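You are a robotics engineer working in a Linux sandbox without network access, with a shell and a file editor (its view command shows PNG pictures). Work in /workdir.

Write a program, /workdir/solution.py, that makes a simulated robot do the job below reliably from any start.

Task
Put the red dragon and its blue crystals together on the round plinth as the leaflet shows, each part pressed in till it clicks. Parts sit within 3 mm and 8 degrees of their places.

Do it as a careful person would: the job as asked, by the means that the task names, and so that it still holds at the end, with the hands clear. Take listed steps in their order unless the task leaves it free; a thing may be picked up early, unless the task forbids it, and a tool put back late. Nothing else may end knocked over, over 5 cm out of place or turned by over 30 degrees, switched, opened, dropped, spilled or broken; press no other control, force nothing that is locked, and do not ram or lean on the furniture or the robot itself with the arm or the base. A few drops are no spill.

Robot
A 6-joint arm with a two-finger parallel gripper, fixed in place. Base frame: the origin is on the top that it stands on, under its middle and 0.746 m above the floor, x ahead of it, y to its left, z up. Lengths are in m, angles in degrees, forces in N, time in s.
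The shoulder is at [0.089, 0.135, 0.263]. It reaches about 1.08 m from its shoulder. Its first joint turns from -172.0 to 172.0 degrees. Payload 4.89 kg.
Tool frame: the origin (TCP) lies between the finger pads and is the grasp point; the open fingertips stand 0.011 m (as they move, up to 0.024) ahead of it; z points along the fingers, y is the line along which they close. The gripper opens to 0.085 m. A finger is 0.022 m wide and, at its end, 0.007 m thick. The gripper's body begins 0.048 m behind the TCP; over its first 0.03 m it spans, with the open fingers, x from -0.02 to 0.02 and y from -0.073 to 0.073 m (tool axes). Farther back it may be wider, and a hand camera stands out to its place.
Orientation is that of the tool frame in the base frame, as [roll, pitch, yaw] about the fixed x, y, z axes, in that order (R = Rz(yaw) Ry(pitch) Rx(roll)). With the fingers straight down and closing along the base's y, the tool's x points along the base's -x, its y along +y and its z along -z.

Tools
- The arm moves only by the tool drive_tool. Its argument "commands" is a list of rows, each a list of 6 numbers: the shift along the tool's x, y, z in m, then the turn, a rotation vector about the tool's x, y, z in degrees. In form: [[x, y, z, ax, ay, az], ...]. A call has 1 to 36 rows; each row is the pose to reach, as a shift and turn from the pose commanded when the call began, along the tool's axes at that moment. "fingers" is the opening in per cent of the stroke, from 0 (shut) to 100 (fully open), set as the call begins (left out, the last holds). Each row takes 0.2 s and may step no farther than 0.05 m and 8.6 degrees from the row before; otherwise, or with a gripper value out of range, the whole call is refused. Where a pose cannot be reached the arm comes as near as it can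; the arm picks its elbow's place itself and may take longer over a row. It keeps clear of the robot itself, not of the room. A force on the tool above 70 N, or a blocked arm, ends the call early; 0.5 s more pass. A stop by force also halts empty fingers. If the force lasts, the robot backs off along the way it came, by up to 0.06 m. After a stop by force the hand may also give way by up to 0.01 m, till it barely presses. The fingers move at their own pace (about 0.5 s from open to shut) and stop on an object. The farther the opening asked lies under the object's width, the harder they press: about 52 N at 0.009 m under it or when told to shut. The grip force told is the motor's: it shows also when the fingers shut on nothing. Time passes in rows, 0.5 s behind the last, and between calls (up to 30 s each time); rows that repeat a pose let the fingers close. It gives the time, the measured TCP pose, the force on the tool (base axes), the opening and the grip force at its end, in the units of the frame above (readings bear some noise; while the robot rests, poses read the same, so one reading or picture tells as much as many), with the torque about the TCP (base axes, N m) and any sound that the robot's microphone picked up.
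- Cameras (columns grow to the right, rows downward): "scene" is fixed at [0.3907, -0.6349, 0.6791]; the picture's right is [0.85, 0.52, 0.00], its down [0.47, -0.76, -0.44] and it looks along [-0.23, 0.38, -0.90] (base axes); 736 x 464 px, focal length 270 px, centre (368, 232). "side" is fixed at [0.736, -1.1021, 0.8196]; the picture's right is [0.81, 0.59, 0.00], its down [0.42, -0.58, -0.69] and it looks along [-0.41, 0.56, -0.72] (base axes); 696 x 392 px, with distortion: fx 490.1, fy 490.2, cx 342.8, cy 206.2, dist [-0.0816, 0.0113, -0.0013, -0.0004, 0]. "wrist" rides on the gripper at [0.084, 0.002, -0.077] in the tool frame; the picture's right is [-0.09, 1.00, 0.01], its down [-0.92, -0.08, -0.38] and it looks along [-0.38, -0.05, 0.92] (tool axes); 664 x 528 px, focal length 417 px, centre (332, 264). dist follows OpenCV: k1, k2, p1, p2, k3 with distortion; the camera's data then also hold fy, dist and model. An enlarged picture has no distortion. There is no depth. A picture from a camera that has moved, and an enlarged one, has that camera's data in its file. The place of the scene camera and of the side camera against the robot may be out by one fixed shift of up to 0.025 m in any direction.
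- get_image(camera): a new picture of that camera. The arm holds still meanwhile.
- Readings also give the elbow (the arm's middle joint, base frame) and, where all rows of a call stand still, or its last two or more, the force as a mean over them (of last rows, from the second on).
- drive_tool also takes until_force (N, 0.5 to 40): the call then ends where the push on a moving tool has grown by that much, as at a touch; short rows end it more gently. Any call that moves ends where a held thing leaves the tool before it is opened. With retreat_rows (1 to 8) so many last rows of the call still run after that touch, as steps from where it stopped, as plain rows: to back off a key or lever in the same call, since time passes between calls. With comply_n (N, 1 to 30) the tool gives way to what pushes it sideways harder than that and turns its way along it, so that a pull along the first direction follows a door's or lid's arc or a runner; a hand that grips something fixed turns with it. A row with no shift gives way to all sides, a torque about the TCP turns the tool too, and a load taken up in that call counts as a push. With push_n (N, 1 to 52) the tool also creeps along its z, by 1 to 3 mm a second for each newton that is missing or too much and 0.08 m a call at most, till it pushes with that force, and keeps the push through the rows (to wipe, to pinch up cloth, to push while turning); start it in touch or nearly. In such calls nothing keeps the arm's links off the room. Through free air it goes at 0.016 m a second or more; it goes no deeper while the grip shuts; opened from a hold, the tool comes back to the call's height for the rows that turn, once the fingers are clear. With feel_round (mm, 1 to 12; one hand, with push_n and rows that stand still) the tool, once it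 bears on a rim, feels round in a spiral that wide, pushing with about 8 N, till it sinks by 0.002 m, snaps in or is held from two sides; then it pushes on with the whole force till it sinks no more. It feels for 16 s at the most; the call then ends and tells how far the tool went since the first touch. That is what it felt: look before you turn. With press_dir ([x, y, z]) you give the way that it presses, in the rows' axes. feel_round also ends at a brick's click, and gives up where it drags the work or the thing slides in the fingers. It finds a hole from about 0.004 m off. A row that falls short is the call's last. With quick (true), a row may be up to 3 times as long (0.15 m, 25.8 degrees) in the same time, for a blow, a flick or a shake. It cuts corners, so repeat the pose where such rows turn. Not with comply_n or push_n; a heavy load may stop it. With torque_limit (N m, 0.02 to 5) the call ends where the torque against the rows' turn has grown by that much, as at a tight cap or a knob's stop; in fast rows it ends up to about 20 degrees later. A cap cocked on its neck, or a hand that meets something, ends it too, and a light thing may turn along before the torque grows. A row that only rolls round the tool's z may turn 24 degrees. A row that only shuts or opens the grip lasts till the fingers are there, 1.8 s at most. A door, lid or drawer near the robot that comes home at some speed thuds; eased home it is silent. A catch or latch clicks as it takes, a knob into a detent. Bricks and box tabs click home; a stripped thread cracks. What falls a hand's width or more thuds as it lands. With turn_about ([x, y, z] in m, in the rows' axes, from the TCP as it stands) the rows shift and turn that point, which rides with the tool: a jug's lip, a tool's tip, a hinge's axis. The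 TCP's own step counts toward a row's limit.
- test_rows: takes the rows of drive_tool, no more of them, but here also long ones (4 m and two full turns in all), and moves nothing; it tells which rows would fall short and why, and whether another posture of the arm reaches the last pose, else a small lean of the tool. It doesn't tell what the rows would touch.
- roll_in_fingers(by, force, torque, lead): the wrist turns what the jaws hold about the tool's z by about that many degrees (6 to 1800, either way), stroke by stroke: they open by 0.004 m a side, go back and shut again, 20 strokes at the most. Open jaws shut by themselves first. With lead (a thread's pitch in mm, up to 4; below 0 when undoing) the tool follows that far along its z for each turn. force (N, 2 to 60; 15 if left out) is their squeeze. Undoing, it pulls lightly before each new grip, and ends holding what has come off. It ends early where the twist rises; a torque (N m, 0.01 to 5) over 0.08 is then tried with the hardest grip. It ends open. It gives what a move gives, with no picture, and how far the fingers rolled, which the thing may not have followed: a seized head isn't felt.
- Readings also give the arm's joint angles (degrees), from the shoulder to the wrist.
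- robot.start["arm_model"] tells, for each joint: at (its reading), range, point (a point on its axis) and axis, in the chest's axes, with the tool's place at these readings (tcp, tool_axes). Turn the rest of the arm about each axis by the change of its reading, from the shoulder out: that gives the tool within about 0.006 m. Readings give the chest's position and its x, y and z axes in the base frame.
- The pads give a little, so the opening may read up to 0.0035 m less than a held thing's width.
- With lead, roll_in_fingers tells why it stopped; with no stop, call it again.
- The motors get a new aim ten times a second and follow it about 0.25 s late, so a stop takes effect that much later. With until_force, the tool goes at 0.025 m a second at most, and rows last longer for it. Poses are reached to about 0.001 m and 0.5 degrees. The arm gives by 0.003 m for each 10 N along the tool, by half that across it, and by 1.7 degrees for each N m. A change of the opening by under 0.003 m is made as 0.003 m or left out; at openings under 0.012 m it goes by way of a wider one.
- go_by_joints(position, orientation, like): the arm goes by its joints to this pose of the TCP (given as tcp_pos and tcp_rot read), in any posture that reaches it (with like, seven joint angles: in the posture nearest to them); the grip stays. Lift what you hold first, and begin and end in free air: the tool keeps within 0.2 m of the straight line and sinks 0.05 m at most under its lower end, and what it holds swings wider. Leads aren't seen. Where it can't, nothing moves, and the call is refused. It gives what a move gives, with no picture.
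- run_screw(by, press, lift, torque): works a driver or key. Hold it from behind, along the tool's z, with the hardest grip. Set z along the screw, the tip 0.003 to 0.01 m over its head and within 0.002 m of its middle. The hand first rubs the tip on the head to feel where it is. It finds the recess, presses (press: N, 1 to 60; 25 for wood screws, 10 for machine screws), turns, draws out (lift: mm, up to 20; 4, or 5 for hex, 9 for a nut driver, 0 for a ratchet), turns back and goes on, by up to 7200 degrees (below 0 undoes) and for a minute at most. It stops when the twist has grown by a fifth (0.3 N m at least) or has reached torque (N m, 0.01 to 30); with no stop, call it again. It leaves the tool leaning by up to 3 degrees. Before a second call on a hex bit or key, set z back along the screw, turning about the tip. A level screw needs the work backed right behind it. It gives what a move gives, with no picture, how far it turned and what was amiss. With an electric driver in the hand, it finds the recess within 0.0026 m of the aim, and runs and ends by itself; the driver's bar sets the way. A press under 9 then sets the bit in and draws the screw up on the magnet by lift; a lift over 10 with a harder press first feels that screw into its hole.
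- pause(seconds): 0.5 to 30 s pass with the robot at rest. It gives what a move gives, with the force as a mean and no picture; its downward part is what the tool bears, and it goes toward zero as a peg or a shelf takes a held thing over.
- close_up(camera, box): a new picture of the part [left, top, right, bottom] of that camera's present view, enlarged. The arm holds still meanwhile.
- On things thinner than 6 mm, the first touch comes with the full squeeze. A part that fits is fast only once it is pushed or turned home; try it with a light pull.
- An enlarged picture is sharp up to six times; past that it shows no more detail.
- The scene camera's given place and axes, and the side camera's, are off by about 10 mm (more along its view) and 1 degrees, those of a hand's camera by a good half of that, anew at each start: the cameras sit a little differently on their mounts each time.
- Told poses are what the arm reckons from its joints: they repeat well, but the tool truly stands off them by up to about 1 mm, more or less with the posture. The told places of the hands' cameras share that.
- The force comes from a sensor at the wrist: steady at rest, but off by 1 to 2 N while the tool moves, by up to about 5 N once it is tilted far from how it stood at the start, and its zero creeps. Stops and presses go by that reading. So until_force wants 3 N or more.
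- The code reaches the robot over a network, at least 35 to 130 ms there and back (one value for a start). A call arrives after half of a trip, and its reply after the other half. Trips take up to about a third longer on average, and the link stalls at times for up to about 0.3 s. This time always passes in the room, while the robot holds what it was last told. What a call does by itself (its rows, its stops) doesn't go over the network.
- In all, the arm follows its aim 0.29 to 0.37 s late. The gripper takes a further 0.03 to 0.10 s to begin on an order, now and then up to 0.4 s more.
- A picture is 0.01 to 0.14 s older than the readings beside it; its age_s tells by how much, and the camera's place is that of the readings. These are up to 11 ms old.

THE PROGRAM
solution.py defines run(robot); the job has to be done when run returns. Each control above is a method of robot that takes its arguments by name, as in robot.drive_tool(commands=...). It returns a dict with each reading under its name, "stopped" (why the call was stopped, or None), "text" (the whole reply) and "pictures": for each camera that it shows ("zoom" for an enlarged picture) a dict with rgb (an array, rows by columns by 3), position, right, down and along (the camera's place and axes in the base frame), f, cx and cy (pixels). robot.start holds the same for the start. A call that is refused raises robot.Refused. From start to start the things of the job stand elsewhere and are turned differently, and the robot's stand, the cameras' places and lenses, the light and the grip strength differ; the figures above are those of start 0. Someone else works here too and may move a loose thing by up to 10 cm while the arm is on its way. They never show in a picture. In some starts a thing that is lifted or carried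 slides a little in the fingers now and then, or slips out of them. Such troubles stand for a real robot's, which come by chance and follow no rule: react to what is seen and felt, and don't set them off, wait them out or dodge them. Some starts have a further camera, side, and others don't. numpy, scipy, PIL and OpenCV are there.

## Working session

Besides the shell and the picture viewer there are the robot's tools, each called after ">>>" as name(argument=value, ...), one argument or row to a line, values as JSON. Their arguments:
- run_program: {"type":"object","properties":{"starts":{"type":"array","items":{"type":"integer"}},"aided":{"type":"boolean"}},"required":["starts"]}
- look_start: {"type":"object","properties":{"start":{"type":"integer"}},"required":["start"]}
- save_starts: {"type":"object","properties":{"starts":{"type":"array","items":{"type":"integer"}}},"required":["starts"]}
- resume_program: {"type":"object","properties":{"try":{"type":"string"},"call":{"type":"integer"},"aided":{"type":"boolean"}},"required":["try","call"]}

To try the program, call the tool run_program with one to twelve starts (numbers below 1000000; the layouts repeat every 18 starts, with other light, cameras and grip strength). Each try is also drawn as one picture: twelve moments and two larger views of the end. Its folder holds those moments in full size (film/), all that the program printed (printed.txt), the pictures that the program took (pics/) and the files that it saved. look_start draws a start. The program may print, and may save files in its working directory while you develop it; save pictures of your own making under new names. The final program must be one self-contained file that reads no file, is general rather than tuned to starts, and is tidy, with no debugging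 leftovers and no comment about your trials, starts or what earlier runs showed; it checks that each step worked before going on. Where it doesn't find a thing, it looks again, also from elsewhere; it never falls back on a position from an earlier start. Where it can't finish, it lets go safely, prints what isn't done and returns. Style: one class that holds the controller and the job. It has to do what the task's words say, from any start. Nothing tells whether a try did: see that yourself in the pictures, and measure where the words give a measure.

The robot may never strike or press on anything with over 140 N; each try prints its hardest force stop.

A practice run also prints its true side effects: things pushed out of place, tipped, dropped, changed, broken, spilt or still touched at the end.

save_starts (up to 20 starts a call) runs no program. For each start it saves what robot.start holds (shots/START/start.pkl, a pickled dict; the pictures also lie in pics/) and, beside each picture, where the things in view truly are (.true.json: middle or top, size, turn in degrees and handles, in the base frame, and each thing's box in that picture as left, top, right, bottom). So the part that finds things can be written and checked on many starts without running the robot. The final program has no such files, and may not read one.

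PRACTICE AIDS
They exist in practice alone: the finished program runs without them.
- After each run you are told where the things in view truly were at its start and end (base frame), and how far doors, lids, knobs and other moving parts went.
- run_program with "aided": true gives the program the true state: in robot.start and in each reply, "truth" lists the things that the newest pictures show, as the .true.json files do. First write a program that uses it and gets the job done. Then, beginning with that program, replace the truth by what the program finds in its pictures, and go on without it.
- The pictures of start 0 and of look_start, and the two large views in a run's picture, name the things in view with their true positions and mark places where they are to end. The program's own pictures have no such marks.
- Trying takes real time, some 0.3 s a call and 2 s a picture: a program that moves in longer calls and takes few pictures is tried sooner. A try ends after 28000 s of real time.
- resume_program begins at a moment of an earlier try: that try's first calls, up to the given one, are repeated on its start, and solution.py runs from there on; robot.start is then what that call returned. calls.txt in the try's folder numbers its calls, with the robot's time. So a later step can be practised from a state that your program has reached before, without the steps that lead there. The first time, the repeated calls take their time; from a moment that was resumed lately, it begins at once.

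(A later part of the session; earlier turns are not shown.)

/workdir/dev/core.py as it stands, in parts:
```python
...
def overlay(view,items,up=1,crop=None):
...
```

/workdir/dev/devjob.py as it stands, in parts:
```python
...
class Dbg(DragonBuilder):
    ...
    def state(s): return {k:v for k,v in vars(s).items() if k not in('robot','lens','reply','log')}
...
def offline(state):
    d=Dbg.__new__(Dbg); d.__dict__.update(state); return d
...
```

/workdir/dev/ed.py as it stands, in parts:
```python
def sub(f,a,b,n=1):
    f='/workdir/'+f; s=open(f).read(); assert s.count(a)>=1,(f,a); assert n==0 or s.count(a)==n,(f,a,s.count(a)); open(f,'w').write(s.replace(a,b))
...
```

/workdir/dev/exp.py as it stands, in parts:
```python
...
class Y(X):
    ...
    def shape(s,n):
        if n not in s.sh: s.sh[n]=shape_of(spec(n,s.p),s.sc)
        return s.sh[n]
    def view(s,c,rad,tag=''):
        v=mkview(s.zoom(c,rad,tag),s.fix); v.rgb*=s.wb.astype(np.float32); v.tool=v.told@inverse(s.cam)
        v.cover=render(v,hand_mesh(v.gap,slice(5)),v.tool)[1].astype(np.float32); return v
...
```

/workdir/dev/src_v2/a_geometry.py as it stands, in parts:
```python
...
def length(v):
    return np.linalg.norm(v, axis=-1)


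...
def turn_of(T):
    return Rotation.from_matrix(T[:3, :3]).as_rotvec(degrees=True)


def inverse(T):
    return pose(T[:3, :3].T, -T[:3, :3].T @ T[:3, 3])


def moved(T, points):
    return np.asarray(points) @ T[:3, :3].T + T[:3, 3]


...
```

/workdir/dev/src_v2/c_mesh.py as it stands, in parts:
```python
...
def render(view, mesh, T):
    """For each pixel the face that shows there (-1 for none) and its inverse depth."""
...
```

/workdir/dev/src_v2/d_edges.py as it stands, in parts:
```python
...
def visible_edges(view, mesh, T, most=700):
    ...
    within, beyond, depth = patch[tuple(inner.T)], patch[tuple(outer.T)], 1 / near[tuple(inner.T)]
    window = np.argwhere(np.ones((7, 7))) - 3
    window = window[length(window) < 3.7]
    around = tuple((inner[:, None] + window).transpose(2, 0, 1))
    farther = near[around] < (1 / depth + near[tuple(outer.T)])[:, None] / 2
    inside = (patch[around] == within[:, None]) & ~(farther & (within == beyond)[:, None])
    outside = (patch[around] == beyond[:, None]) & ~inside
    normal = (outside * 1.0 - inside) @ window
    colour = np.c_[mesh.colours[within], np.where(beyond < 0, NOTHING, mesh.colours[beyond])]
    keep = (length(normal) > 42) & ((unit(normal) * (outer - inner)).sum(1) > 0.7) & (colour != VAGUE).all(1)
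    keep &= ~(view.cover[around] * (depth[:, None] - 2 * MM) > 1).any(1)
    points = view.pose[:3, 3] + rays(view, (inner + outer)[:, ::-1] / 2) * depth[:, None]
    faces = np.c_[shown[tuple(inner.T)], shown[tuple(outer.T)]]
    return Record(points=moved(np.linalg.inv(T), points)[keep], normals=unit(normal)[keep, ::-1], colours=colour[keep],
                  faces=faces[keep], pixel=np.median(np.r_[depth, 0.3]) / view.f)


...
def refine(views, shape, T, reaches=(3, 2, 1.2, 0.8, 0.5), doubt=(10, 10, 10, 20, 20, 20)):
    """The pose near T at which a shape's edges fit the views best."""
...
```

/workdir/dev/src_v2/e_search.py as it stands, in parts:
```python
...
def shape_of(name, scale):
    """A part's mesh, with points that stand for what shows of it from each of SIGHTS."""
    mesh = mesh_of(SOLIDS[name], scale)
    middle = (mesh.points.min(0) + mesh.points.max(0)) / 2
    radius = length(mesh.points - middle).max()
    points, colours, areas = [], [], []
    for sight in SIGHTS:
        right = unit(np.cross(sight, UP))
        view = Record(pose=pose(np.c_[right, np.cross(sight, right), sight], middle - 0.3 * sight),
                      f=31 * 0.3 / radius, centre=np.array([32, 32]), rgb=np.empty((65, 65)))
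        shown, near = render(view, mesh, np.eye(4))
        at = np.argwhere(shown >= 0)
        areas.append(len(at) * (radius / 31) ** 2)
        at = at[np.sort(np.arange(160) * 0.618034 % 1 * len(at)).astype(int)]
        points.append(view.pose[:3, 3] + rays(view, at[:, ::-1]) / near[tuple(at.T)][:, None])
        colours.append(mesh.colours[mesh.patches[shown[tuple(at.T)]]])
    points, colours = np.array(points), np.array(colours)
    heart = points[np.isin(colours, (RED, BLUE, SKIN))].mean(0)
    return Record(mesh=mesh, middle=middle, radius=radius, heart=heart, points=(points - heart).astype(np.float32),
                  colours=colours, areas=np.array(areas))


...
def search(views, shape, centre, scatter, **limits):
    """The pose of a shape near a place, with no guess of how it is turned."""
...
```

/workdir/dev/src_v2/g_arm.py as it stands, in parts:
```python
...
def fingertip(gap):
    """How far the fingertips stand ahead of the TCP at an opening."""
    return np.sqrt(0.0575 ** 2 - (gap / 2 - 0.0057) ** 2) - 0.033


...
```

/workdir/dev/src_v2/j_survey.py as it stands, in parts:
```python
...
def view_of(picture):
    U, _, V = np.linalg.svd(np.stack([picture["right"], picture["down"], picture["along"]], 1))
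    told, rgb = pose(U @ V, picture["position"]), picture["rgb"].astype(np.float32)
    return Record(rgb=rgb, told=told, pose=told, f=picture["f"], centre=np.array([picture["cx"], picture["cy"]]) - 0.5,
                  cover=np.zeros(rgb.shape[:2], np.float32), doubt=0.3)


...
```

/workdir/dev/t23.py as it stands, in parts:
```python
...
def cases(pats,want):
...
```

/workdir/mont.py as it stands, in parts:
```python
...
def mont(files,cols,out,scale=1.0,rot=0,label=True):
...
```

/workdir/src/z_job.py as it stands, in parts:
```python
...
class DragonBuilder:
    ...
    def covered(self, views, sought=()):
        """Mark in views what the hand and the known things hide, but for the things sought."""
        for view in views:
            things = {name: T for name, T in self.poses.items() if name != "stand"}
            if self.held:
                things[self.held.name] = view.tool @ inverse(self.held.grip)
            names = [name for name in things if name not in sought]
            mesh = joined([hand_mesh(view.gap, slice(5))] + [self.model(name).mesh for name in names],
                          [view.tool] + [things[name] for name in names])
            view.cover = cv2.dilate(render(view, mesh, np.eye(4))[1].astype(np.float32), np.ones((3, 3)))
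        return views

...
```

```bash
cd /workdir && cat dev/core.py dev/devjob.py dev/sol_dev.py dev/ed.py dev/lg.sh dev/t23.py dev/t16.py dev/t15.py; ls dev; nproc; free -g
```

```text
import os; os.environ["OMP_NUM_THREADS"]=os.environ["OPENBLAS_NUM_THREADS"]="1"
import glob,sys,pickle,time,os
for _f in sorted(glob.glob('/workdir/src/[a-z]_*.py')): exec(compile(open(_f).read(),_f,'exec'))
np.set_printoptions(precision=4,suppress=True,linewidth=200)
def mkview(p,fix=np.eye(4)):
    U,_,V=np.linalg.svd(np.stack([p['right'],p['down'],p['along']],1))
    told=pose(U@V,p['position'])
    return Record(doubt=0.3,rgb=p['rgb'].astype(np.float32),told=told,pose=told@fix,f=p['f'],centre=np.array([p['cx'],p['cy']])-0.5,cover=np.zeros(p['rgb'].shape[:2],np.float32),tag=p.get('tag'),tool=p.get('tool'),gap=p.get('gap'),camera=p.get('camera'))
def overlay(view,items,up=1,crop=None):
    im=cv2.resize(view.rgb.clip(0,255).astype(np.uint8),None,fx=up,fy=up,interpolation=cv2.INTER_CUBIC)
    allp=[]
    for mesh,T in items:
        e=visible_edges(view,mesh,T,5000); u=(project(view,moved(T,e.points))+0.5)*up-0.5; allp.append(u)
        u=np.round(u).astype(int); im[u[:,1].clip(0,im.shape[0]-1),u[:,0].clip(0,im.shape[1]-1)]=(0,255,255)
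    if crop:
        u=np.concatenate(allp) if sum(map(len,allp)) else np.array([[0,0],im.shape[1::-1]]); c=(u.min(0)+u.max(0))/2; h=(u.max(0)-u.min(0)).max()/2*1.15+5
        M=np.array([[crop/2/h,0,crop/2-c[0]*crop/2/h],[0,crop/2/h,crop/2-c[1]*crop/2/h]])
        im=cv2.warpAffine(cv2.resize(view.rgb.clip(0,255).astype(np.uint8),None,fx=up,fy=up),M,(crop,crop),flags=cv2.INTER_CUBIC)
        u=np.round(u@M[:,:2].T+M[:,2]).astype(int).clip(0,crop-1); im[u[:,1],u[:,0]]=(0,255,255)
    return im
sys.path.insert(0,'/workdir')
from mont import mont
def loadpic(f):
    import json
    from PIL import Image
    j=json.load(open(f[:-4]+'.json')); j['rgb']=np.array(Image.open(f).convert('RGB')); return j
from data import *
import traceback
class Dbg(DragonBuilder):
    n=0; tag=''
    def read(s,r):
        s.t=r.get('t'); s.reply=r; super().read(r)
    def log(s,*a):
        print(f'[{s.t:.0f}s p{s.n}]',' '.join(' '.join(str(np.round(x,3) if isinstance(x,np.ndarray) else round(float(x),2) if isinstance(x,(float,np.floating)) else x) for x in a).split()),flush=True)
    def note(s,r,o):
        why=r['stopped'] or ('out of reach' in r['text'] and r['text'][:200])
        if why and 'until_force' not in o: s.log('stopped',str(why)[:110],r['wrist_force'])
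        for l in r['text'].split('\n'):
            if 'heard' in l: s.log(l,r['wrist_force'])
    def keep(s,v):
        tr=getattr(s.robot,'truth',None) or []; old=s.__dict__.setdefault('tr',{})
        for t in tr:
            n=t['name']; c=np.array(t['centre']); L=old.setdefault(n,[])
            if not s.held and all(length(c-x)>0.004 for x in L[-(2 if 'wing' in n else 1):]):
                if len(L)>=(2 if 'wing' in n else 1) and not ('wing' in n and any(length(c-x)<0.004 for x in L)): s.log('TRUE',n,L[-1],'->',c,t['yaw'],t.get('tilt'))
                L.append(c)
        v.truth=tr
        os.makedirs('views',exist_ok=True); s.n+=1; v.n=s.n
        pickle.dump(dict(vars(v),rgb=v.rgb.astype(np.uint8),cover=None,tag=s.tag,state=s.state()),open(f'views/{s.n:03d}.pkl','wb'))
    def state(s): return {k:v for k,v in vars(s).items() if k not in('robot','lens','reply','log')}
def loadview(folder,n,state=None):
    v=Record(**pickle.load(open(f'/workdir/runs/{folder}/views/{n:03d}.pkl','rb'))); st=state or v.state
    v.rgb=v.rgb.astype(np.float32)*st['white']; v.pose=nudged(v.told,st['camera_error'])
    v.cover=render(v,hand_mesh(v.gap,slice(5)),v.tool)[1].astype(np.float32); return v
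def offline(state):
    d=Dbg.__new__(Dbg); d.__dict__.update(state); return d
def startno(): return int(os.getcwd().split('start')[-1])
NM={'wing':'right wing','wing2':'left wing'}
def from_db(s):
    D=db(); d=Dbg.__new__(Dbg); d.t=0; d.scale=D[s,'cal'][1]; d.table=D[s,'plinth'][2,3]; d.sizes={'stand':1.0}; d.mounted=[]; d.held=None; d.failures={n:[] for n in SEATS}; d.gap=0.085
    d.poses={'stand':np.eye(4),**{NM.get(n,n):D[s,n] for n in ['plinth','crystal','body','tail','wing','wing2','neck','head'] if (s,n) in D}}
    yaw=heading(d.poses['left wing'][:3,3]-d.poses['right wing'][:3,3])
    for w,r in zip(WINGS,RACKS): d.poses[r]=level([*d.poses[w][:2,3],d.table],yaw)
    t=tru(s).get('leaflet')
    d.poses['leaflet'],d.sizes['leaflet']=D[s,'leaflet'] if (s,'leaflet') in D else (level(t['centre'][:2]+[d.table],t['yaw']),t['size'][0]/.424) if t else (d.poses[RACKS[0]]@shift([.19,.25,0]),1.0)
    d.footprints=np.array([d.poses[n][:3,3] for n in SEATS if n in d.poses]); return d
class Count:
    def __init__(s,r): s.r=r; s.calls=0; s.truth=None; s.start=r.start; s.Refused=r.Refused
    def __getattr__(s,k):
        def f(**kw):
            s.calls+=1; r=getattr(s.r,k)(**kw); s.truth=r.get('truth'); return r
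        return f
def _cp(s,name):
    pickle.dump(dict(s.state(),lens=s.lens),open(f'state_{name.replace(" ","_")}.pkl','wb')); s.log('=== checkpoint',name,'call',s.robot.calls); s.tag=name
    if name==getattr(s,'stop_at',None): raise RuntimeError('dev stop')
Dbg.checkpoint=_cp
def loadstate(folder,name):
    d=offline(pickle.load(open(f'/workdir/runs/{folder}/state_{name.replace(" ","_")}.pkl','rb'))); d.stop_at=None; d.pressed=[]; d.clicks=len(d.mounted); return d
def resumed(robot,folder,name):
    d=loadstate(folder,name); d.robot=Count(robot); d.read(robot.start); return d
import sys,resource; sys.path.insert(0,'/workdir/dev')
from devjob import *
def run(robot):
    sys.stdout,out=open('log.txt','w'),sys.stdout
    try: Dbg(Count(robot)).run()
    except Exception: traceback.print_exc(file=sys.stdout)
    sys.stdout.flush(); sys.stdout=out; L=open('log.txt').readlines()
    print(L[-1][:150].strip(),'| setbacks',sum('SETBACK' in l for l in L),'MB',resource.getrusage(0).ru_maxrss//1000,'cpu',round(time.process_time()))
def sub(f,a,b,n=1):
    f='/workdir/'+f; s=open(f).read(); assert s.count(a)>=1,(f,a); assert n==0 or s.count(a)==n,(f,a,s.count(a)); open(f,'w').write(s.replace(a,b))
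def between(f,a,b,new):
    f='/workdir/'+f; s=open(f).read(); i=s.index(a); j=s.index(b,i) if b else len(s); open(f,'w').write(s[:i]+new+s[j:])
#!/bin/bash
# compact log: press lines are summarised
python3 - "$@" <<'PY'
import sys,re,numpy as np
pat=sys.argv[2] if len(sys.argv)>2 else '.'
P=[]
def flush():
    global P
    if P:
        a=np.array([[float(x) for x in re.findall(r'-?\d+\.?\d*',l.split('press')[1])] for l in P])
        l=f"    press n{len(a)} strokes {int(121-a[-1,0])//3} h {a[0,3]}->{a[-1,3]} xy {a[-1,1:3]} maxlat {np.hypot(a[:,4],a[:,5]).max():.1f} maxz {a[:,6].max()}"
        if re.search(pat,l): print(l)
    P=[]
for l in open(f'/workdir/runs/{sys.argv[1]}/log.txt'):
    if '] press ' in l: P.append(l); continue
    if 'heard' not in l: flush()
    if re.search(pat,l): print(l.rstrip()[:170])
flush()
PY
from devjob import *
import re
def cases(pats,want):
    for f in sorted(sum((glob.glob(f'/workdir/runs/{p}*/log.txt') for p in pats),[])):
        folder=f.split('/')[-2]; L=open(f).read().split('\n')
        for i,l in enumerate(L):
            if ' gripped ' not in l: continue
            p=int(re.search(r' p(\d+)\]',l).group(1))
            if not os.path.exists(f'/workdir/runs/{folder}/views/{p+2:03d}.pkl'): continue
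            a,b=loadview(folder,p+1),loadview(folder,p+2)
            if not(a.state['held'] and b.state['held'] and want in a.state['held'].name): continue
            yield folder,p,a,b
if __name__=='__main__':
  for folder,p,a,b in cases(['021','029','030'],'wing'):
    h=a.state['held']; sc=a.state['scale']; out=[]
    for v in (a,b):
        d=offline(v.state); T=v.tool@inverse(h.grip); sh=shape_of(h.name,sc); vs=d.covered([v],[h.name])
        pin=Record(mesh=sh.mesh,middle=np.multiply(HOLDS[h.name][0][0],sc*MM))
        f=refine(vs,pin,T,(6,4,3,2,1.2,.8,.5),(.3,.3,.3,4,4,4)); E=inverse(T)@f.pose
        g=refine(vs,pin,f.pose,(1.2,.8,.5,.5),(4,4,4,4,4,4)); F=inverse(T)@g.pose
        out.append(f'{f.share:.2f} {(E[:3,3]/MM).round(1)} {turn_of(E).round(1)} free {g.share:.2f} {(moved(F,pin.middle)/MM-pin.middle/MM).round(1)}')
    print(folder[:3],folder[9:],h.name[0],h.grasp.pose[0,[0,2]].round(1),' || '.join(' '.join(o.split()) for o in out))
from devjob import *
def why(d,n,place=None):
    G=grasps_of(n,d.scale); T=(d.poses[n] if place is None else place)@G.pose; room=d.room([n])
    j=joints_at(T); ok=(T[:,2,2]<0.1); s=f'{n}: {len(T)} down {ok.sum()}'
    low=np.array([ (lambda b:(t[2,:3]@b[:,:3].T-b[:,3]).min()+t[2,3]-room.table)(hand_balls(w+PLAY)) for t,w in zip(T,G.width)])
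    ok&=low>MM; s+=f' table {ok.sum()}'; ok&=joint_room(j)>3; s+=f' joints {ok.sum()}'
    idx=np.flatnonzero(ok); res={}
    for o in d.poses:
        if o==n: continue
        tree=cKDTree(moved(d.poses[o],d.model(o).skin))
        def dist(b): return (tree.query(b[...,:3],distance_upper_bound=.1)[0]-b[...,3]).min(-1)
        h=np.array([dist(carried(T[k:k+1],hand_balls(G.width[k]+PLAY))[0]) for k in idx]); a=dist(arm_balls(j[idx]))
        if (h<MM).any(): res['hand-'+o]=h
        if (a<MM).any(): res['arm-'+o]=a
    print(s,{k:int((v<MM).sum()) for k,v in res.items()})
    if res:
        m=np.min(list(res.values()),0); print('   best clear',np.sort(m)[::-1][:5]*1000,'thorough ok',np.isfinite(hold_costs(room,d.poses[n],G.pose,G.width,True)).sum(), 'joints',j[idx[m.argmax()]].round())
if __name__=='__main__':
  for s,n in ((2,'crystal'),(3,'crystal'),(4,'crystal'),(13,'crystal'),(4,'left wing'),(11,'tail')):
    d=from_db(s); d.mounted=list(SEATS)[:list(SEATS).index(n)]; d.set_plinth(d.poses['plinth']); print(s,end=' '); why(d,n)
from devjob import *
# usage: folder scale n n ...   (n negative: no overlay)
f=sys.argv[1]; ims=[]
for n in map(int,sys.argv[3:]):
    v=loadview(f,abs(n)); d=offline(v.state)
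    things={k:T for k,T in d.poses.items() if k!='stand'}
    if d.held: things[d.held.name]=v.tool@inverse(d.held.grip)
    if n>0 and things: ims.append(overlay(v,[(joined([d.model(k).mesh for k in things],list(things.values())),np.eye(4))]))
    else: ims.append(v.rgb.clip(0,255).astype(np.uint8))
mont(ims,min(len(ims),3 if len(ims)!=4 else 2),'/workdir/v/a.png',float(sys.argv[2]))
__pycache__
base.py
cal0.py
core.py
data.py
db.pkl
devjob.py
e1.py
ed.py
exp.py
export.py
f2.sh
fake.py
fit0.py
fitcal.py
lg.sh
par.pkl
par_old.pkl
pose0.pkl
pose0b.pkl
refit.py
shapes_tail.txt
sol_dev.py
spec.py
src_v1
src_v2
t1.py
t10.py
t11.py
t12.py
t13.py
t14.py
t15.py
t16.py
t17.py
t18.py
t19.py
t2.py
t20.py
t21.py
t22.py
t23.py
t3.py
t4.py
t5.py
t6.py
t7.py
t8.py
t9.py
tri0.py
2
               total        used        free      shared  buff/cache   available
Mem:               3           0           3           0           0           3
Swap:              0           0           0
```

```bash
cd /workdir && sed -n 420,442p src/z_job.py; cat dev/fake.py dev/f2.sh; grep -n "def " src/f_*
```

```text
        for yaw in range(0, 360, 90 if name == "crystal" else 360):
            add(self.seat_of(name) @ turn(UP * yaw), "plinth", 8 if name == "head" else 0)
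        for rack in self.racks() if pegged else ():
            for y, yaw in product(RACK_HOLES[rack], range(0, 360, 90)):
                T = self.poses[rack] @ level(np.array([0, y, RACK_TOP]) * self.scale * MM, yaw)
                if room.cloud.tree.query(moved(T, bulk[bulk[:, 2] > 8 * MM]), distance_upper_bound=6 * MM)[0].min() > 1:
                    add(T, rack, 1)
        for spot, up, yaw in product(self.free_spots(room, shape.radius), RESTS[name], range(0, 360, 45)):
            tilt = pose(Rotation.align_vectors(UP, up)[0].as_matrix()) @ shift(-shape.middle)
            add(level(spot - UP * moved(tilt, bulk)[:, 2].min(), yaw) @ tilt, "table",
                0.5 if up[2] == 1 else 20 if name in WINGS else 2)
        return places

    def plan(self, name, without=(), away_from=()):
        """The grasps that can begin to bring a part home, or else away from some points, best first, and its places."""
        grasps, room = grasps_of(name, self.scale), self.room([name, *without])
        places = self.places_for(name, room)
        doubts = np.zeros(len(grasps.cost))
        for k in self.failures[name]:
            alike = length((grasps.pose - grasps.pose[k])[:, :3, :3].reshape(-1, 9)) < 0.8
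            doubts += (grasps.hold == grasps.hold[k]) * (0.7 + 1.5 * alike) + alike
        if away_from:
            places = [place for place in places if not place.goal]
from devjob import *
from t16 import why
def random_layout(seed):
    r=np.random.default_rng(seed); d=Fake.__new__(Fake); d.scale=[0.9,0.96,1.03][seed//10%3]; d.table=r.uniform(-.01,0.002); d.sizes={'stand':1.0,'leaflet':1.0}
    h=r.choice([90,90,90,135,135,180,-90])+r.uniform(-5,5)
    y={90:(60,210),135:(30,120),180:(80,210),-90:(-200,-150)}[int(round(h/45)*45)]
    B=turn(UP*h)@shift([-r.uniform(.52,.6),-r.uniform(*y)*MM,d.table])
    P=d.poses={'stand':np.eye(4),'leaflet':B@level([r.uniform(-.05,.05),r.uniform(.25,.29),0],r.uniform(-6,6))}
    for w,k,x in zip(WINGS,RACKS,(-1,1)):
        P[k]=B@shift([.19*x,0,0]); P[w]=P[k]@shift(UP*RACK_TOP*d.scale*MM)@turn([0,2.3*x,0])
    for n in ['plinth','body','tail','head','neck','crystal']:
        tree=cKDTree(np.concatenate([moved(T,d.model(o).skin) for o,T in P.items()]))
        while True:
            if n=='plinth': T=B@level([r.uniform(-.09,.09),r.uniform(-.16,.03),0],r.uniform(0,360)); pts=moved(T,d.model(n).skin[::7])
            else:
                ups=[u for u in RESTS[n] if u[2]!=1]; up=ups[r.integers(len(ups))]
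                tilt=pose(Rotation.align_vectors(UP,up)[0].as_matrix())@shift(-shape_of(n,d.scale).middle); b=bulk_of(n,d.scale)
                x=r.uniform(*{'body':(-.4,-.15),'tail':(-.35,.1)}.get(n,(-.07,.39)))
                T=B@level([x,r.uniform(-.265,.12),-moved(tilt,b)[:,2].min()],r.uniform(0,360))@tilt; pts=moved(T,b[::3])
                if length((pts-P['plinth'][:3,3])[:,:2]).min()<.089*d.scale or (abs(pts[:,:2]-[.006,-.032])<[.146,.183]).all(1).any(): continue
            if tree.query(pts,distance_upper_bound=.003)[0].min()>1: P[n]=T; break
    return d
class Fake(Dbg):
    t=0; quiet=True; force=0
    def press(s,*a): s.clicked.add(s.held.name); s.story+='p'
    def log(s,*a):
        s.lines.append(a)
        if not s.quiet: super().log(*a)
    def drive(s,poses,gap=None,**o):
        s.tool=np.array(poses[-1]); s.t+=.2*len(poses)+.5
        if gap is not None: s.gap=round(float(min(gap,OPEN)),4)
        return True
    def check_around(s,p,but): list(islice(s.look_round(p,0.05,0.38,s.poses.keys()-{"stand","leaflet"}),1))
    def locate(s,n):
        sh=shape_of(n,s.scale); k=len(list(islice(s.look_round(moved(s.poses[n],sh.middle),sh.radius,sought=[n]),2)))
        if k<2: s.log('SETBACK','fewviews')
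        return [1]
    def check_home(s,n): s.locate(n); return True
    def check_held(s): return 1
    def aim(s,p,v): return True
    def pick(s,name,grasps):
        T=s.poses[name]; grasp=s.reach_for(name,grasps)
        s.tool=T@grasp.pose; s.gap=round(grasp.width,4); s.held=Record(name=name,grip=grasp.pose,grasp=grasp); del s.poses[name]
        s.story+=f' {name[0] if name!=s.tag else ""}h{grasps_of(name,s.scale).hold[grasp.number]}'
    def lower(s,place):
        s.tool=place.pose@s.held.grip; s.story+={'plinth':'P','table':'T'}.get(place.on,'R')
        if place.on=='plinth' and s.held.grasp.final: s.clicked.add(s.held.name)
        return True
    def put_back(s,T): s.tool=T@s.held.grip; s.story+='B'; s.release()
    def next_move(s,n):
        try: return super().next_move(n)
        except Setback: raise KeyError
def play(seed,quiet=True):
    if seed<100: d=from_db(seed); d.__class__=Fake
    else: d=random_layout(seed)
    d.camera=loadstate('018_start5','head').camera; d.mounted=[]; d.held=None; d.clicked=set(); d.failures={n:[] for n in SEATS}; d.gap=OPEN; d.lines=[]; d.quiet=quiet; d.story=''; d.last_seen={}
    d.on_table=[moved(d.poses[n],shape_of(n,d.scale).middle) for n in SEATS if n in d.poses and n not in WINGS]
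    c=d.poses['plinth'][:3,3]; d.tool=level([*c[:2],.36],heading(c-SHOULDER)+166)@turn([180,0,0]); t0=time.time()
    while joint_room(joints_at(d.tool))<2: d.tool=turn(UP*2,SHOULDER)@d.tool
    for n in SEATS:
        d.tag=n; d.story+=' |'+n[:2]
        try:
            if n in d.poses: d.mount(n); continue
        except (KeyError,Setback) as e:
            d.story+=' FAIL'+('r' if isinstance(e,Setback) else '')
            if not quiet: why(d,n); why(d,n,d.seat_of(n))
        d.mounted.append(n); d.set_plinth(d.poses['plinth'])
    print(seed,d.story,'| noroute',sum(l[0]=='no route' for l in d.lines),'setb',sum(l[0]=='SETBACK' for l in d.lines),f'{time.time()-t0:.0f}s',flush=True); return d
if __name__=='__main__':
    for s in sys.argv[1:]: play(int(s),len(sys.argv)>2)
#!/bin/bash
# two processes over the given seeds
a=(); b=(); i=0; h=$(( ($#+1)/2 )); for s in "$@"; do if (( i<h )); then a+=($s); else b+=($s); fi; i=$((i+1)); done
cd /workdir/dev; timeout ${TMO:-560} python3 fake.py "${a[@]}" > /tmp/a.txt 2>&1 & timeout ${TMO:-560} python3 fake.py "${b[@]}" > /tmp/b.txt 2>&1; wait
3:def level_grid(centre, half, step):
9:def within(view, pixels, border=0):
13:def features(view, centre):
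25:def camera_error(views, centre):
45:    def meet(x):
```

```bash
cd /workdir && python3 dev/t23.py 2>&1 | cut -c1-230
```

```text
021 1 r [ 1. -0.] 0.66 [-0.3 -0.1 0.1] [-0.4 0.4 -0.3] free 0.67 [0.4 0.4 0.7] || 0.71 [-0.2 -0.1 0.1] [-0.4 0.3 -0.3] free 0.75 [0.4 0.3 0.7]
021 1 l [1.  0.3] 0.88 [ 0.5 -0.2 0.1] [-0.6 -0.9 0.3] free 0.91 [-0.3 0.5 0.6] || 0.88 [ 0.5 -0.2 0. ] [-0.5 -0.9 0.3] free 0.87 [-0.2 0.5 0.5]
021 2 r [ 1. -0.] 0.46 [-0.1 -0.2 -0.1] [-0.3 0.1 -3.1] free 0.52 [-1.3 0.6 -1.9] || 0.40 [ 5.3 -0.6 0.8] [-1.6 -8. 0.2] free 0.46 [1.7 0.8 0. ]
021 2 l [1.  0.3] 0.95 [ 0.2 0. -0.1] [-0.1 -0.2 0.2] free 0.96 [ 0.3 0.2 -0.2] || 0.94 [ 0.2 -0.1 -0.1] [-0.1 -0.1 0.2] free 0.94 [ 0.5 0.2 -0.2]
021 4 l [-1.   0.3] 0.86 [ 0.2 -0.4 -0.1] [-1.1 -0.4 -0.4] free 0.88 [ 1.3 0.6 -1.8] || 0.92 [ 0.4 -0.3 -0.1] [-0.9 -0.7 1. ] free 0.94 [ 1.3 0.6 -1.9]
021 4 r [ 0.9 -0.5] 0.70 [-0.4 -0.2 -0.1] [-0.4 0.7 -0.3] free 0.77 [-1.2 0.2 -1.2] || 0.94 [-0.7 -0.1 -0.2] [-0.2 1.2 -1.2] free 0.96 [-0.6 0.1 -0.9]
021 4 l [-1.  -0.3] 0.74 [-0.2 0.4 0. ] [0.6 0.3 1.3] free 0.77 [-0.2 0.2 0.4] || 0.74 [-0.2 0.3 0.1] [0.4 0.4 1.2] free 0.73 [-0.2 0.2 0.6]
021 7 r [-1.  -0.3] 0.93 [-0.2 -0.1 0. ] [-0.4 0.4 -0.4] free 0.93 [-0.1 0.5 0.3] || 0.89 [-0.2 -0.1 0. ] [-0.4 0.4 -0.6] free 0.88 [-0.1 0.4 0.3]
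021 7 l [-1. -0.] 0.71 [ 0.2 0.3 -0. ] [ 0.5 -0.4 -0.1] free 0.73 [-0.8 0.1 0.4] || 0.71 [ 0.3 0.3 -0. ] [ 0.5 -0.6 0.2] free 0.73 [-0.8 0. 0.5]
029 1 r [ 1. -0.] 0.69 [-0.2 0.1 0. ] [ 0.3 0.4 -0.1] free 0.72 [ 0.7 -0.1 0.5] || 0.68 [-0.1 0.1 0.1] [ 0.3 0.2 -0.3] free 0.71 [ 0.4 -0. 0.4]
029 1 l [1.  0.3] 0.89 [ 0.6 -0.3 0. ] [-1.1 -1.1 0. ] free 0.92 [-0.3 0.9 0.5] || 0.83 [ 0.6 -0.4 -0. ] [-1. -1. 0.1] free 0.85 [-0.2 0.8 0.4]
030 0 r [1.  0.3] 0.69 [ 0.4 0.2 -0.1] [ 0.2 -0.3 -0.9] free 0.73 [1.4 0.5 1.3] || 0.70 [ 0.4 0.2 -0.1] [ 0.1 -0.2 -1. ] free 0.72 [1.2 0.3 1. ]
030 10 r [ 1.  -0.3] 0.82 [-0.5 -0.2 -0.3] [-0.9 1. -0.4] free 0.80 [ 0.3 1. -1. ] || 0.85 [-0.2 -0.2 -0.2] [-0.9 0.5 -1. ] free 0.87 [-0.5 1. -1.3]
030 10 l [1.  0.3] 0.55 [0.1 0.2 0. ] [-0.4 -0.4 -1. ] free 0.57 [0.4 1.7 0.9] || 0.88 [-2.7 -0.3 0.5] [-0.6 4.2 0.2] free 0.92 [0.9 0.6 0.5]
030 11 r [ 1. -0.] 0.76 [ 0.1 -0.1 0.1] [-0.2 -0.2 0. ] free 0.76 [0.3 0.1 0.7] || 0.70 [-0.1 -0.1 0.1] [-0. -0. -0.6] free 0.71 [ 0.7 -0. 1. ]
030 11 l [-1. -0.] 0.68 [0.3 0. 0.1] [-0.7 -0.3 -0.2] free 0.71 [-0.7 1. 1.2] || 0.69 [-1.3 0.1 0.5] [-0.4 2.4 -0.2] free 0.75 [-0.6 0.8 1.4]
030 12 r [1.  0.3] 0.68 [-0.1 0.4 -0. ] [0.8 0.2 0.2] free 0.72 [ 0.3 -0.2 0.7] || 0.79 [0.1 0.3 0. ] [ 0.8 -0.1 -1.7] free 0.77 [ 0.5 -0.3 1. ]
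030 12 l [1.  0.3] 0.45 [ 0.4 1.3 -0. ] [ 1.3 -0.7 1.2] free 0.71 [0.9 3.1 1. ] || 0.47 [ 0.4 1.2 -0. ] [ 1.2 -0.7 1.1] free 0.66 [1.4 2.9 1.1]
030 13 l [1.  0.3] 0.86 [-0.1 -0.1 0.1] [-0.3 0.1 0.3] free 0.87 [0.4 0.5 0.4] || 0.91 [-0.2 -0. 0.1] [-0.4 0.2 -0. ] free 0.90 [0. 0.6 0.1]
030 13 r [ 1. -0.] 0.72 [-0.5 -0.1 0.1] [-0.6 0.6 0.1] free 0.70 [-0.1 0.6 0.5] || 0.48 [5. 0.1 0.8] [-0.4 -7. 0.2] free 0.52 [1.8 0.7 0.7]
030 9 r [1.  0.3] 0.57 [-0.3 -0.6 -0. ] [-1.6 0.3 -0.9] free 0.64 [-0.7 1.2 -0.5] || 0.65 [-0.3 0.4 -0.1] [0.5 0.5 3.1] free 0.68 [-0.2 -0.5 -1.6]
030 9 l [0.5 0.9] 0.83 [-0.2 -0.1 -0.1] [-0.7 0.1 -0.3] free 0.84 [-0.3 0.7 0. ] || 0.78 [-0.2 0.1 -0. ] [-0.5 0.2 -0.3] free 0.80 [-0.4 0.9 0. ]
```

```bash
cd /workdir && cat > dev/t24.py <<'E'
from t23 import *
ims=[]
for folder,p,a,b in cases(['021_start2','030_start13','030_start12'],'wing'):
    h=a.state['held']; sc=a.state['scale']
    if (folder,h.name[0]) not in (('021_start2','r'),('030_start13','r'),('030_start12','l')): continue
    for v in (a,b):
        d=offline(v.state); T=v.tool@inverse(h.grip); sh=shape_of(h.name,sc); vs=d.covered([v],[h.name])
        ims.append(overlay(v,[(sh.mesh,T)]))
mont(ims[::2]+ims[1::2],3,'/workdir/v/a.png',0.9)
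E
python3 dev/t24.py
```

```text
(no output)
```

View /workdir/v/a.png

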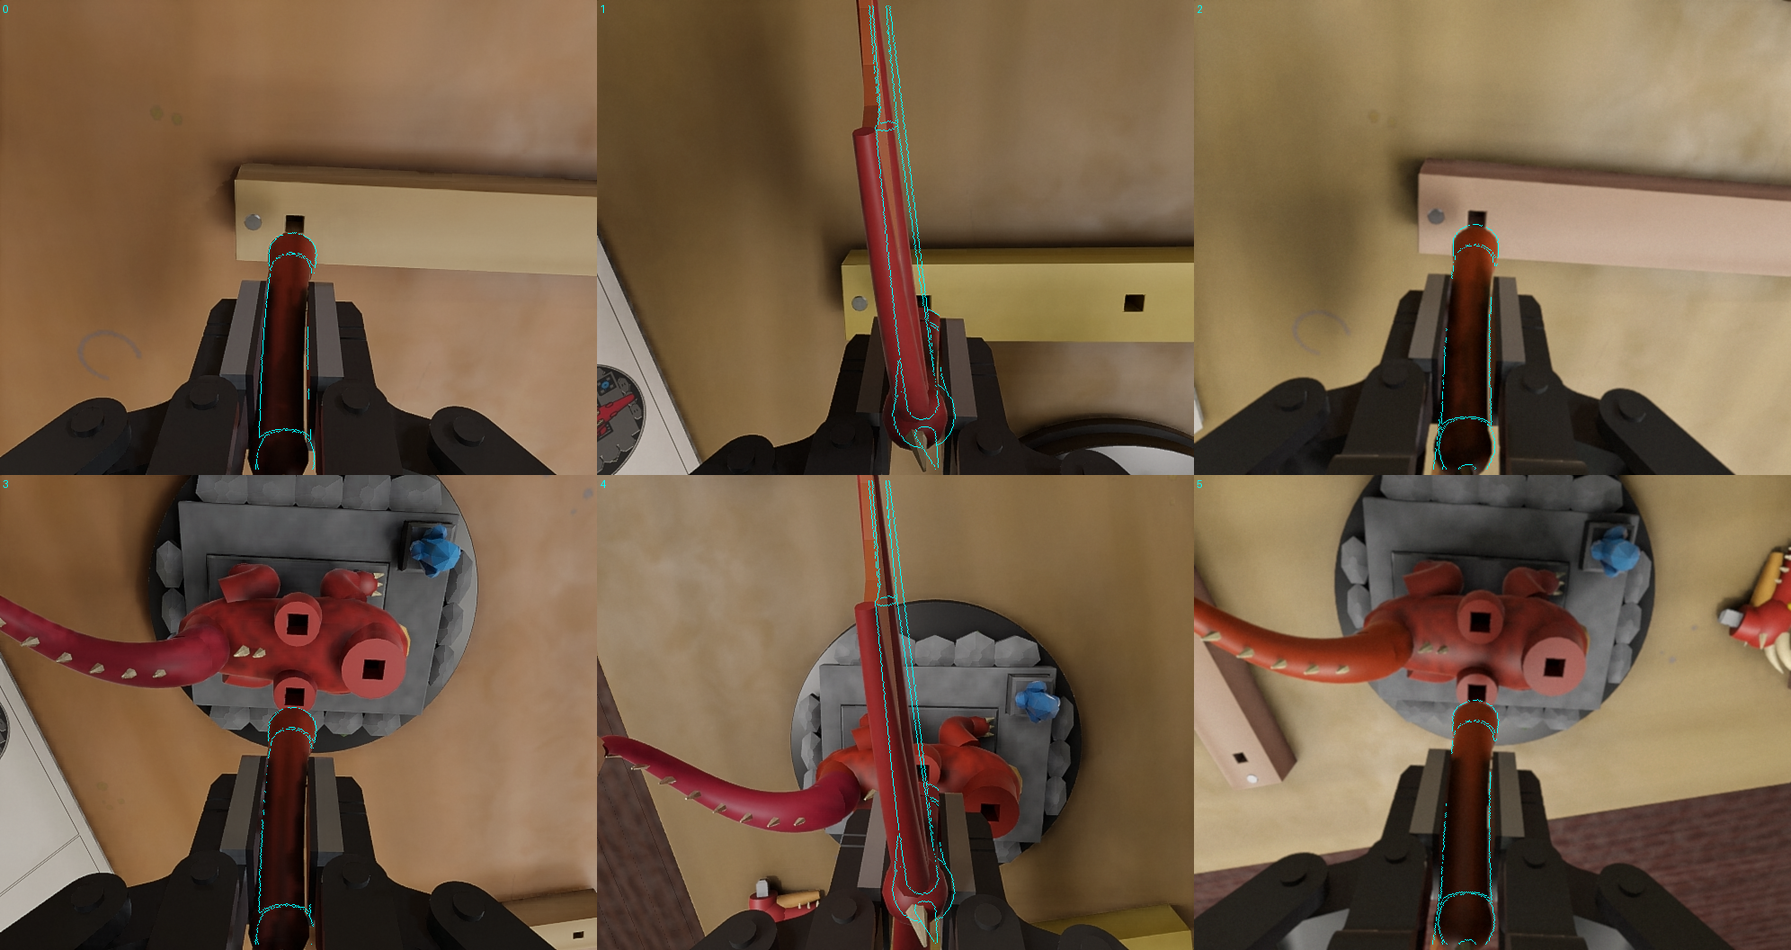

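```bash
cd /workdir && cp -r src dev/src_v3 && cat > /tmp/e.py <<'E'
import sys; sys.path.insert(0,'/workdir/dev')
from ed import *
sub('src/z_job.py','''            view.cover = cv2.dilate(render(view, mesh, np.eye(4))[1].astype(np.float32), np.ones((3, 3)))
''','''            shown, near = render(view, mesh, np.eye(4))
            view.cover = cv2.dilate(near.astype(np.float32), np.ones((3, 3)))
            view.on_red = (shown >= 0) & np.isin(mesh.colours, (RED, SKIN))[mesh.patches[shown]]
''')
sub('src/d_edges.py','''    colour = np.c_[mesh.colours[within], np.where(beyond < 0, NOTHING, mesh.colours[beyond])]
''','''    ground = np.where(view.on_red[tuple(outer.T)], RED, NOTHING)
    colour = np.c_[mesh.colours[within], np.where(beyond < 0, ground, mesh.colours[beyond])]
''')
sub('src/j_survey.py','''cover=np.zeros(rgb.shape[:2], np.float32), doubt=0.3)''','''cover=np.zeros(rgb.shape[:2], np.float32), on_red=np.zeros(rgb.shape[:2], bool), doubt=0.3)''')
sub('dev/devjob.py','''[1].astype(np.float32); return v''','''[1].astype(np.float32); v.on_red=v.cover<0; return v''')
sub('dev/core.py','''tag=p.get('tag'),''','''on_red=np.zeros(p['rgb'].shape[:2],bool),tag=p.get('tag'),''')
E
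python3 /tmp/e.py
cat > dev/t25.py <<'E'
from t23 import *
for folder,p,a,b in cases(sys.argv[2:],sys.argv[1]):
    h=a.state['held']; sc=a.state['scale']; out=[]; grip=h.grip
    for v in (a,b):
        d=offline(v.state); T=v.tool@inverse(grip); sh=shape_of(h.name,sc); vs=d.covered([v],[h.name])
        pin=Record(mesh=sh.mesh,middle=moved(grip,UP*(fingertip(v.gap)-.008)))
        def s(f): E=inverse(T)@f.pose; return f'{f.share:.2f} {(E[:2,3]/MM).round(1)} {length(turn_of(E)):.0f}'
        f=refine(vs,pin,T,(2,2,1.2,.8,.5),(.7,.7,.7,3,3,3)); o=s(f)
        if f.share<.68:
            turns = Rotation.from_matrix(T[:3, :3]) * Rotation.from_rotvec(np.random.default_rng(5).normal(size=(300, 3)) * 0.25)
            for g in (refine(vs,pin,T,(8,6,4,3,2,1.2,.8,.5),(.7,.7,.7,6,6,6)),refine(vs,pin,T,(8,6,4,3,2,1.2,.8,.5),(4,4,4,6,6,6)),search(vs, sh, moved(T, sh.heart), 0.002, turns=turns, count=4)):
                o+=' / '+s(g)
                if g.share>max(.5,f.share+.12): f=g; o+='*'
        if f.share>.45: grip=inverse(f.pose)@v.tool
        out.append(o)
    print(folder[:3],folder[9:],p,h.name[0],' || '.join(' '.join(o.split()) for o in out))
E
python3 dev/t25.py wing 021 029 030
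```

```text
021 1 71 r 0.67 [-0.3 0. ] 1 / 0.68 [-0.3 0. ] 1 / 0.66 [0.2 0.2] 2 / 0.54 [0.7 0.1] 7 || 0.74 [0.2 0. ] 0
021 1 79 l 0.90 [0. 0.] 1 || 0.92 [-0. 0.1] 0
021 2 87 r 0.48 [-0.1 0.1] 2 / 0.39 [ 5.1 -1. ] 8 / 0.39 [ 6.7 -1.3] 6 / 0.48 [-2. 2.5] 37 || 0.75 [0.1 0.2] 0
021 2 95 l 0.96 [0.4 0.1] 0 || 0.97 [ 0.2 -0. ] 0
021 4 28 l 0.81 [ 0.5 -0.2] 1 || 0.89 [0.4 0.1] 1
021 4 74 r 0.73 [-0.7 -0.1] 1 || 0.96 [-0.4 0. ] 1
021 4 82 l 0.73 [-0.1 0.5] 1 || 0.73 [-0.1 -0. ] 0
021 7 81 r 0.93 [-0.2 0.2] 1 || 0.91 [-0.1 0. ] 0
021 7 89 l 0.72 [0. 0.4] 1 || 0.72 [-0. -0.1] 0
029 1 83 r 0.70 [-0.1 0.1] 1 || 0.70 [ 0.1 -0. ] 0
029 1 91 l 0.43 [0.2 0.2] 1 / 0.90 [0.5 0.1] 1* / 0.92 [2.1 0.4] 2 / 0.51 [69.3 7.4] 49 || 0.92 [-0.1 0.1] 0
030 0 113 r 0.70 [0.7 0.4] 1 || 0.72 [ 0.2 -0. ] 0
030 10 95 r 0.84 [-0.8 0.2] 2 || 0.89 [0.1 0.1] 1
030 10 103 l 0.56 [-0.1 1.3] 1 / 0.59 [-0. 1.] 1 / 0.60 [9.8 4.6] 6 / 0.60 [9.5 6.1] 7 || 0.87 [-0.9 -0.5] 3
030 11 112 r 0.75 [-0. -0.1] 0 || 0.73 [-0.1 -0. ] 1
030 11 120 l 0.69 [0.4 0.3] 1 || 0.75 [-1.4 0.3] 2
030 12 85 r 0.71 [-0.1 0.3] 1 || 0.80 [ 0.2 -0.2] 1
030 12 93 l 0.57 [0.1 3.3] 2 / 0.90 [0.2 0.7] 1* / 0.84 [5. 2.8] 3 / 0.61 [2.8 5.5] 5 || 0.97 [0.2 0.4] 1
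030 13 31 l 0.84 [0.5 0.4] 0 || 0.91 [-0.3 0. ] 1
030 13 141 r 0.72 [-0.7 0.1] 1 || 0.66 [0. 0.2] 0 / 0.48 [ 9.5 -0. ] 12 / 0.47 [10.5 0.1] 10 / 0.45 [-2.2 2.3] 26
030 9 119 r 0.62 [-0.3 -0.1] 2 / 0.19 [-3.1 -1.9] 10 / 0.14 [ 0.1 -1.1] 22 / 0.38 [-15.4 2.4] 30 || 0.50 [0. 0.2] 1 / 0.26 [-3.6 0.1] 14 / 0.25 [-0.2 -0.8] 34 / 0.33 [-17.6 1.5] 35
030 9 146 l 0.82 [-0.3 0.1] 1 || 0.78 [-0.1 0.4] 0
```

```bash
cd /workdir && (python3 dev/t25.py tail 021 030 > /tmp/a.txt & python3 dev/t25.py head 021 030 > /tmp/b.txt; wait; cat /tmp/a.txt /tmp/b.txt | cut -c1-220)
```

```text
021 1 53 t 0.45 [-0.4 -1.3] 3 / 0.83 [ 0.3 -0.2] 12* / 0.83 [ 0.4 -0.5] 12 / 0.84 [ 0.4 -0.5] 12 || 0.78 [ 0.1 -0.3] 1
021 1 59 t 0.78 [ 0. -0.1] 1 || 0.77 [-0.2 0.2] 0
021 2 64 t 0.69 [ 1.1 -1. ] 2 || 0.87 [ 0.7 -0.2] 1
021 2 73 t 0.74 [ 1.4 -0.4] 8 || 0.82 [-0.3 -0.2] 1
021 2 79 t 0.93 [0.3 0.2] 1 || 0.89 [0. 0.] 0
021 4 62 t 0.08 [-1.8 0.8] 2 / 0.21 [-12.2 -0.4] 14 / 0.16 [-12. -0.1] 13 / 0.77 [-23.3 9.6] 23* || 0.77 [ 2.3 -0.1] 3
021 7 69 t 0.89 [ 0.3 -0.8] 4 || 0.85 [ 0.1 -1.6] 5
030 0 60 t 0.79 [0.5 1. ] 5 || 0.68 [-0. 0.1] 0 / 0.67 [-0. 0.1] 0 / 0.68 [0.2 0.4] 0 / 0.51 [1.3 2.1] 18
030 0 92 t 0.50 [-1.1 -0.1] 2 / 0.74 [-0.4 -0.4] 3* / 0.75 [-0.6 -0.3] 3 / 0.32 [-11.1 4.1] 18 || 0.78 [-0. -0.1] 0
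030 0 98 t 0.85 [-0.1 0.1] 2 || 0.80 [ 0. -0.8] 4
030 0 105 t 0.79 [-0.7 -0.1] 1 || 0.80 [-0.2 -0.1] 0
030 10 83 t 0.86 [-0.5 -0.8] 3 || 0.88 [0.2 0.1] 1
030 11 86 t 0.19 [-1.2 0.3] 3 / 0.91 [-1.2 1.8] 5* / 0.93 [-1.2 2.5] 5 / 0.93 [-1.2 2.4] 5 || 0.87 [-0. 0.4] 1
030 11 92 t 0.84 [0.3 1.7] 5 || 0.93 [-0.2 0.2] 1
030 11 98 t 0.84 [0.7 0.2] 2 || 0.53 [3.1 0.6] 4 / 0.84 [ 5.1 -0.2] 6* / 0.86 [4.8 0. ] 6 / 0.81 [4.1 0.6] 7
030 12 65 t 0.76 [-1.5 2. ] 2 || 0.43 [-4.6 -0.3] 5 / 0.75 [-5.7 -0.4] 7* / 0.80 [-6.5 -0.9] 6 / 0.80 [-6.6 -1. ] 6
030 12 73 t 0.84 [0.4 0.1] 3 || 0.84 [ 0. -0.1] 0
030 13 121 t 0.00 [0. 0.] 0 / 0.00 [0. 0.] 0 / 0.00 [0. 0.] 0 / 0.33 [ 6. 33.7] 43 || 0.49 [1.5 0.5] 3 / 0.74 [1.5 0.7] 7* / 0.75 [1.2 0.9] 8 / 0.43 [7.9 6.7] 16
030 13 129 t 0.71 [0.8 0.3] 6 || 0.74 [-0.2 0. ] 1
030 9 63 t 0.26 [-0.4 0.2] 5 / 0.71 [-1. 0.4] 17* / 0.80 [-2.4 0.5] 17 / 0.79 [-2.5 0.5] 19 || 0.76 [-0.6 0. ] 1
030 9 69 t 0.26 [ 1. -0.1] 3 / 0.77 [ 1.2 -0.6] 12* / 0.77 [ 1.1 -0.8] 12 / 0.46 [11.6 -2.1] 19 || 0.78 [-0.1 -0.2] 1
030 9 75 t 0.45 [1. 0.] 6 / 0.80 [ 0.9 -0.2] 12* / 0.76 [ 1.3 -0.4] 11 / 0.70 [ 1.5 -0.3] 14 || 0.81 [0.1 0.3] 5
030 9 83 t 0.40 [1.4 0.3] 5 / 0.82 [1.3 0. ] 12* / 0.79 [ 1.4 -0.1] 12 / 0.81 [ 1.5 -0.1] 13 || 0.79 [0.2 0. ] 0
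030 9 89 t 0.30 [0.9 0.1] 2 / 0.78 [ 1. -0.4] 12* / 0.78 [ 0.7 -0.5] 12 / 0.77 [ 0.6 -0.5] 13 || 0.82 [-0.2 0. ] 1
030 9 95 t 0.84 [-1.1 1.2] 3 || 0.76 [ 0.1 -0.2] 0
030 9 107 t 0.67 [ 0.3 -0.6] 1 / 0.67 [ 0.3 -0.7] 1 / 0.67 [ 0.2 -0.5] 1 / 0.36 [15.2 1.7] 16 || 0.71 [3.5 1.1] 4
021 1 101 h 0.10 [-1. 0.] 2 / 0.14 [ 6.6 -4. ] 16 / 0.22 [ 7.2 -4.4] 18 / 0.92 [14.9 -1.9] 51* || 0.84 [ 0.1 -0.2] 1
021 1 107 h 0.21 [0.1 0.2] 3 / 0.85 [-1.9 2.7] 17* / 0.91 [-1.2 3. ] 18 / 0.90 [-1.2 3. ] 18 || 0.88 [-0. 0.1] 1
021 1 113 h 0.79 [-0. -0.] 0 || 0.81 [-0. -0.] 0
021 2 117 h 0.23 [ 0.8 -0.9] 2 / 0.86 [2.2 1.6] 7* / 0.93 [1.2 1.4] 7 / 0.93 [1.1 1.4] 8 || 0.87 [-0.1 -0.2] 1
021 2 123 h 0.84 [-0.3 -0.3] 1 || 0.85 [-0.1 -0.1] 0
021 4 112 h 0.25 [ 1.1 -0.9] 2 / 0.91 [4.3 1.9] 8* / 0.90 [4.4 1.9] 8 / 0.91 [4.4 1.9] 8 || 0.90 [ 0.2 -0.1] 1
021 4 118 h 0.86 [-0.2 0.2] 1 || 0.85 [0. 0.1] 0
021 7 113 h 0.82 [-0.1 2.7] 6 || 0.85 [0. 0.] 1
021 7 119 h 0.82 [-0.6 -0.1] 2 || 0.85 [-0.1 0.2] 2
030 11 147 h 0.28 [-0.1 0.7] 2 / 0.90 [-0.4 3.3] 8* / 0.91 [-0.3 3.4] 8 / 0.91 [-0.3 3.4] 8 || 0.88 [-0. 0.2] 1
030 11 153 h 0.85 [-0.2 0.2] 1 || 0.83 [0.4 0.2] 4
030 12 115 h 0.83 [0.4 2.1] 6 || 0.96 [ 0.1 -0.1] 1
030 12 121 h 0.18 [-0.1 -0.2] 1 / 0.15 [ 1.4 -1.8] 9 / 0.34 [ 0. -9.8] 25 / 0.82 [5.2 6.5] 30* || 0.83 [0.5 0.3] 1
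030 12 127 h 0.93 [-0. -0.2] 2 || 0.90 [ 0. -0.] 0
```

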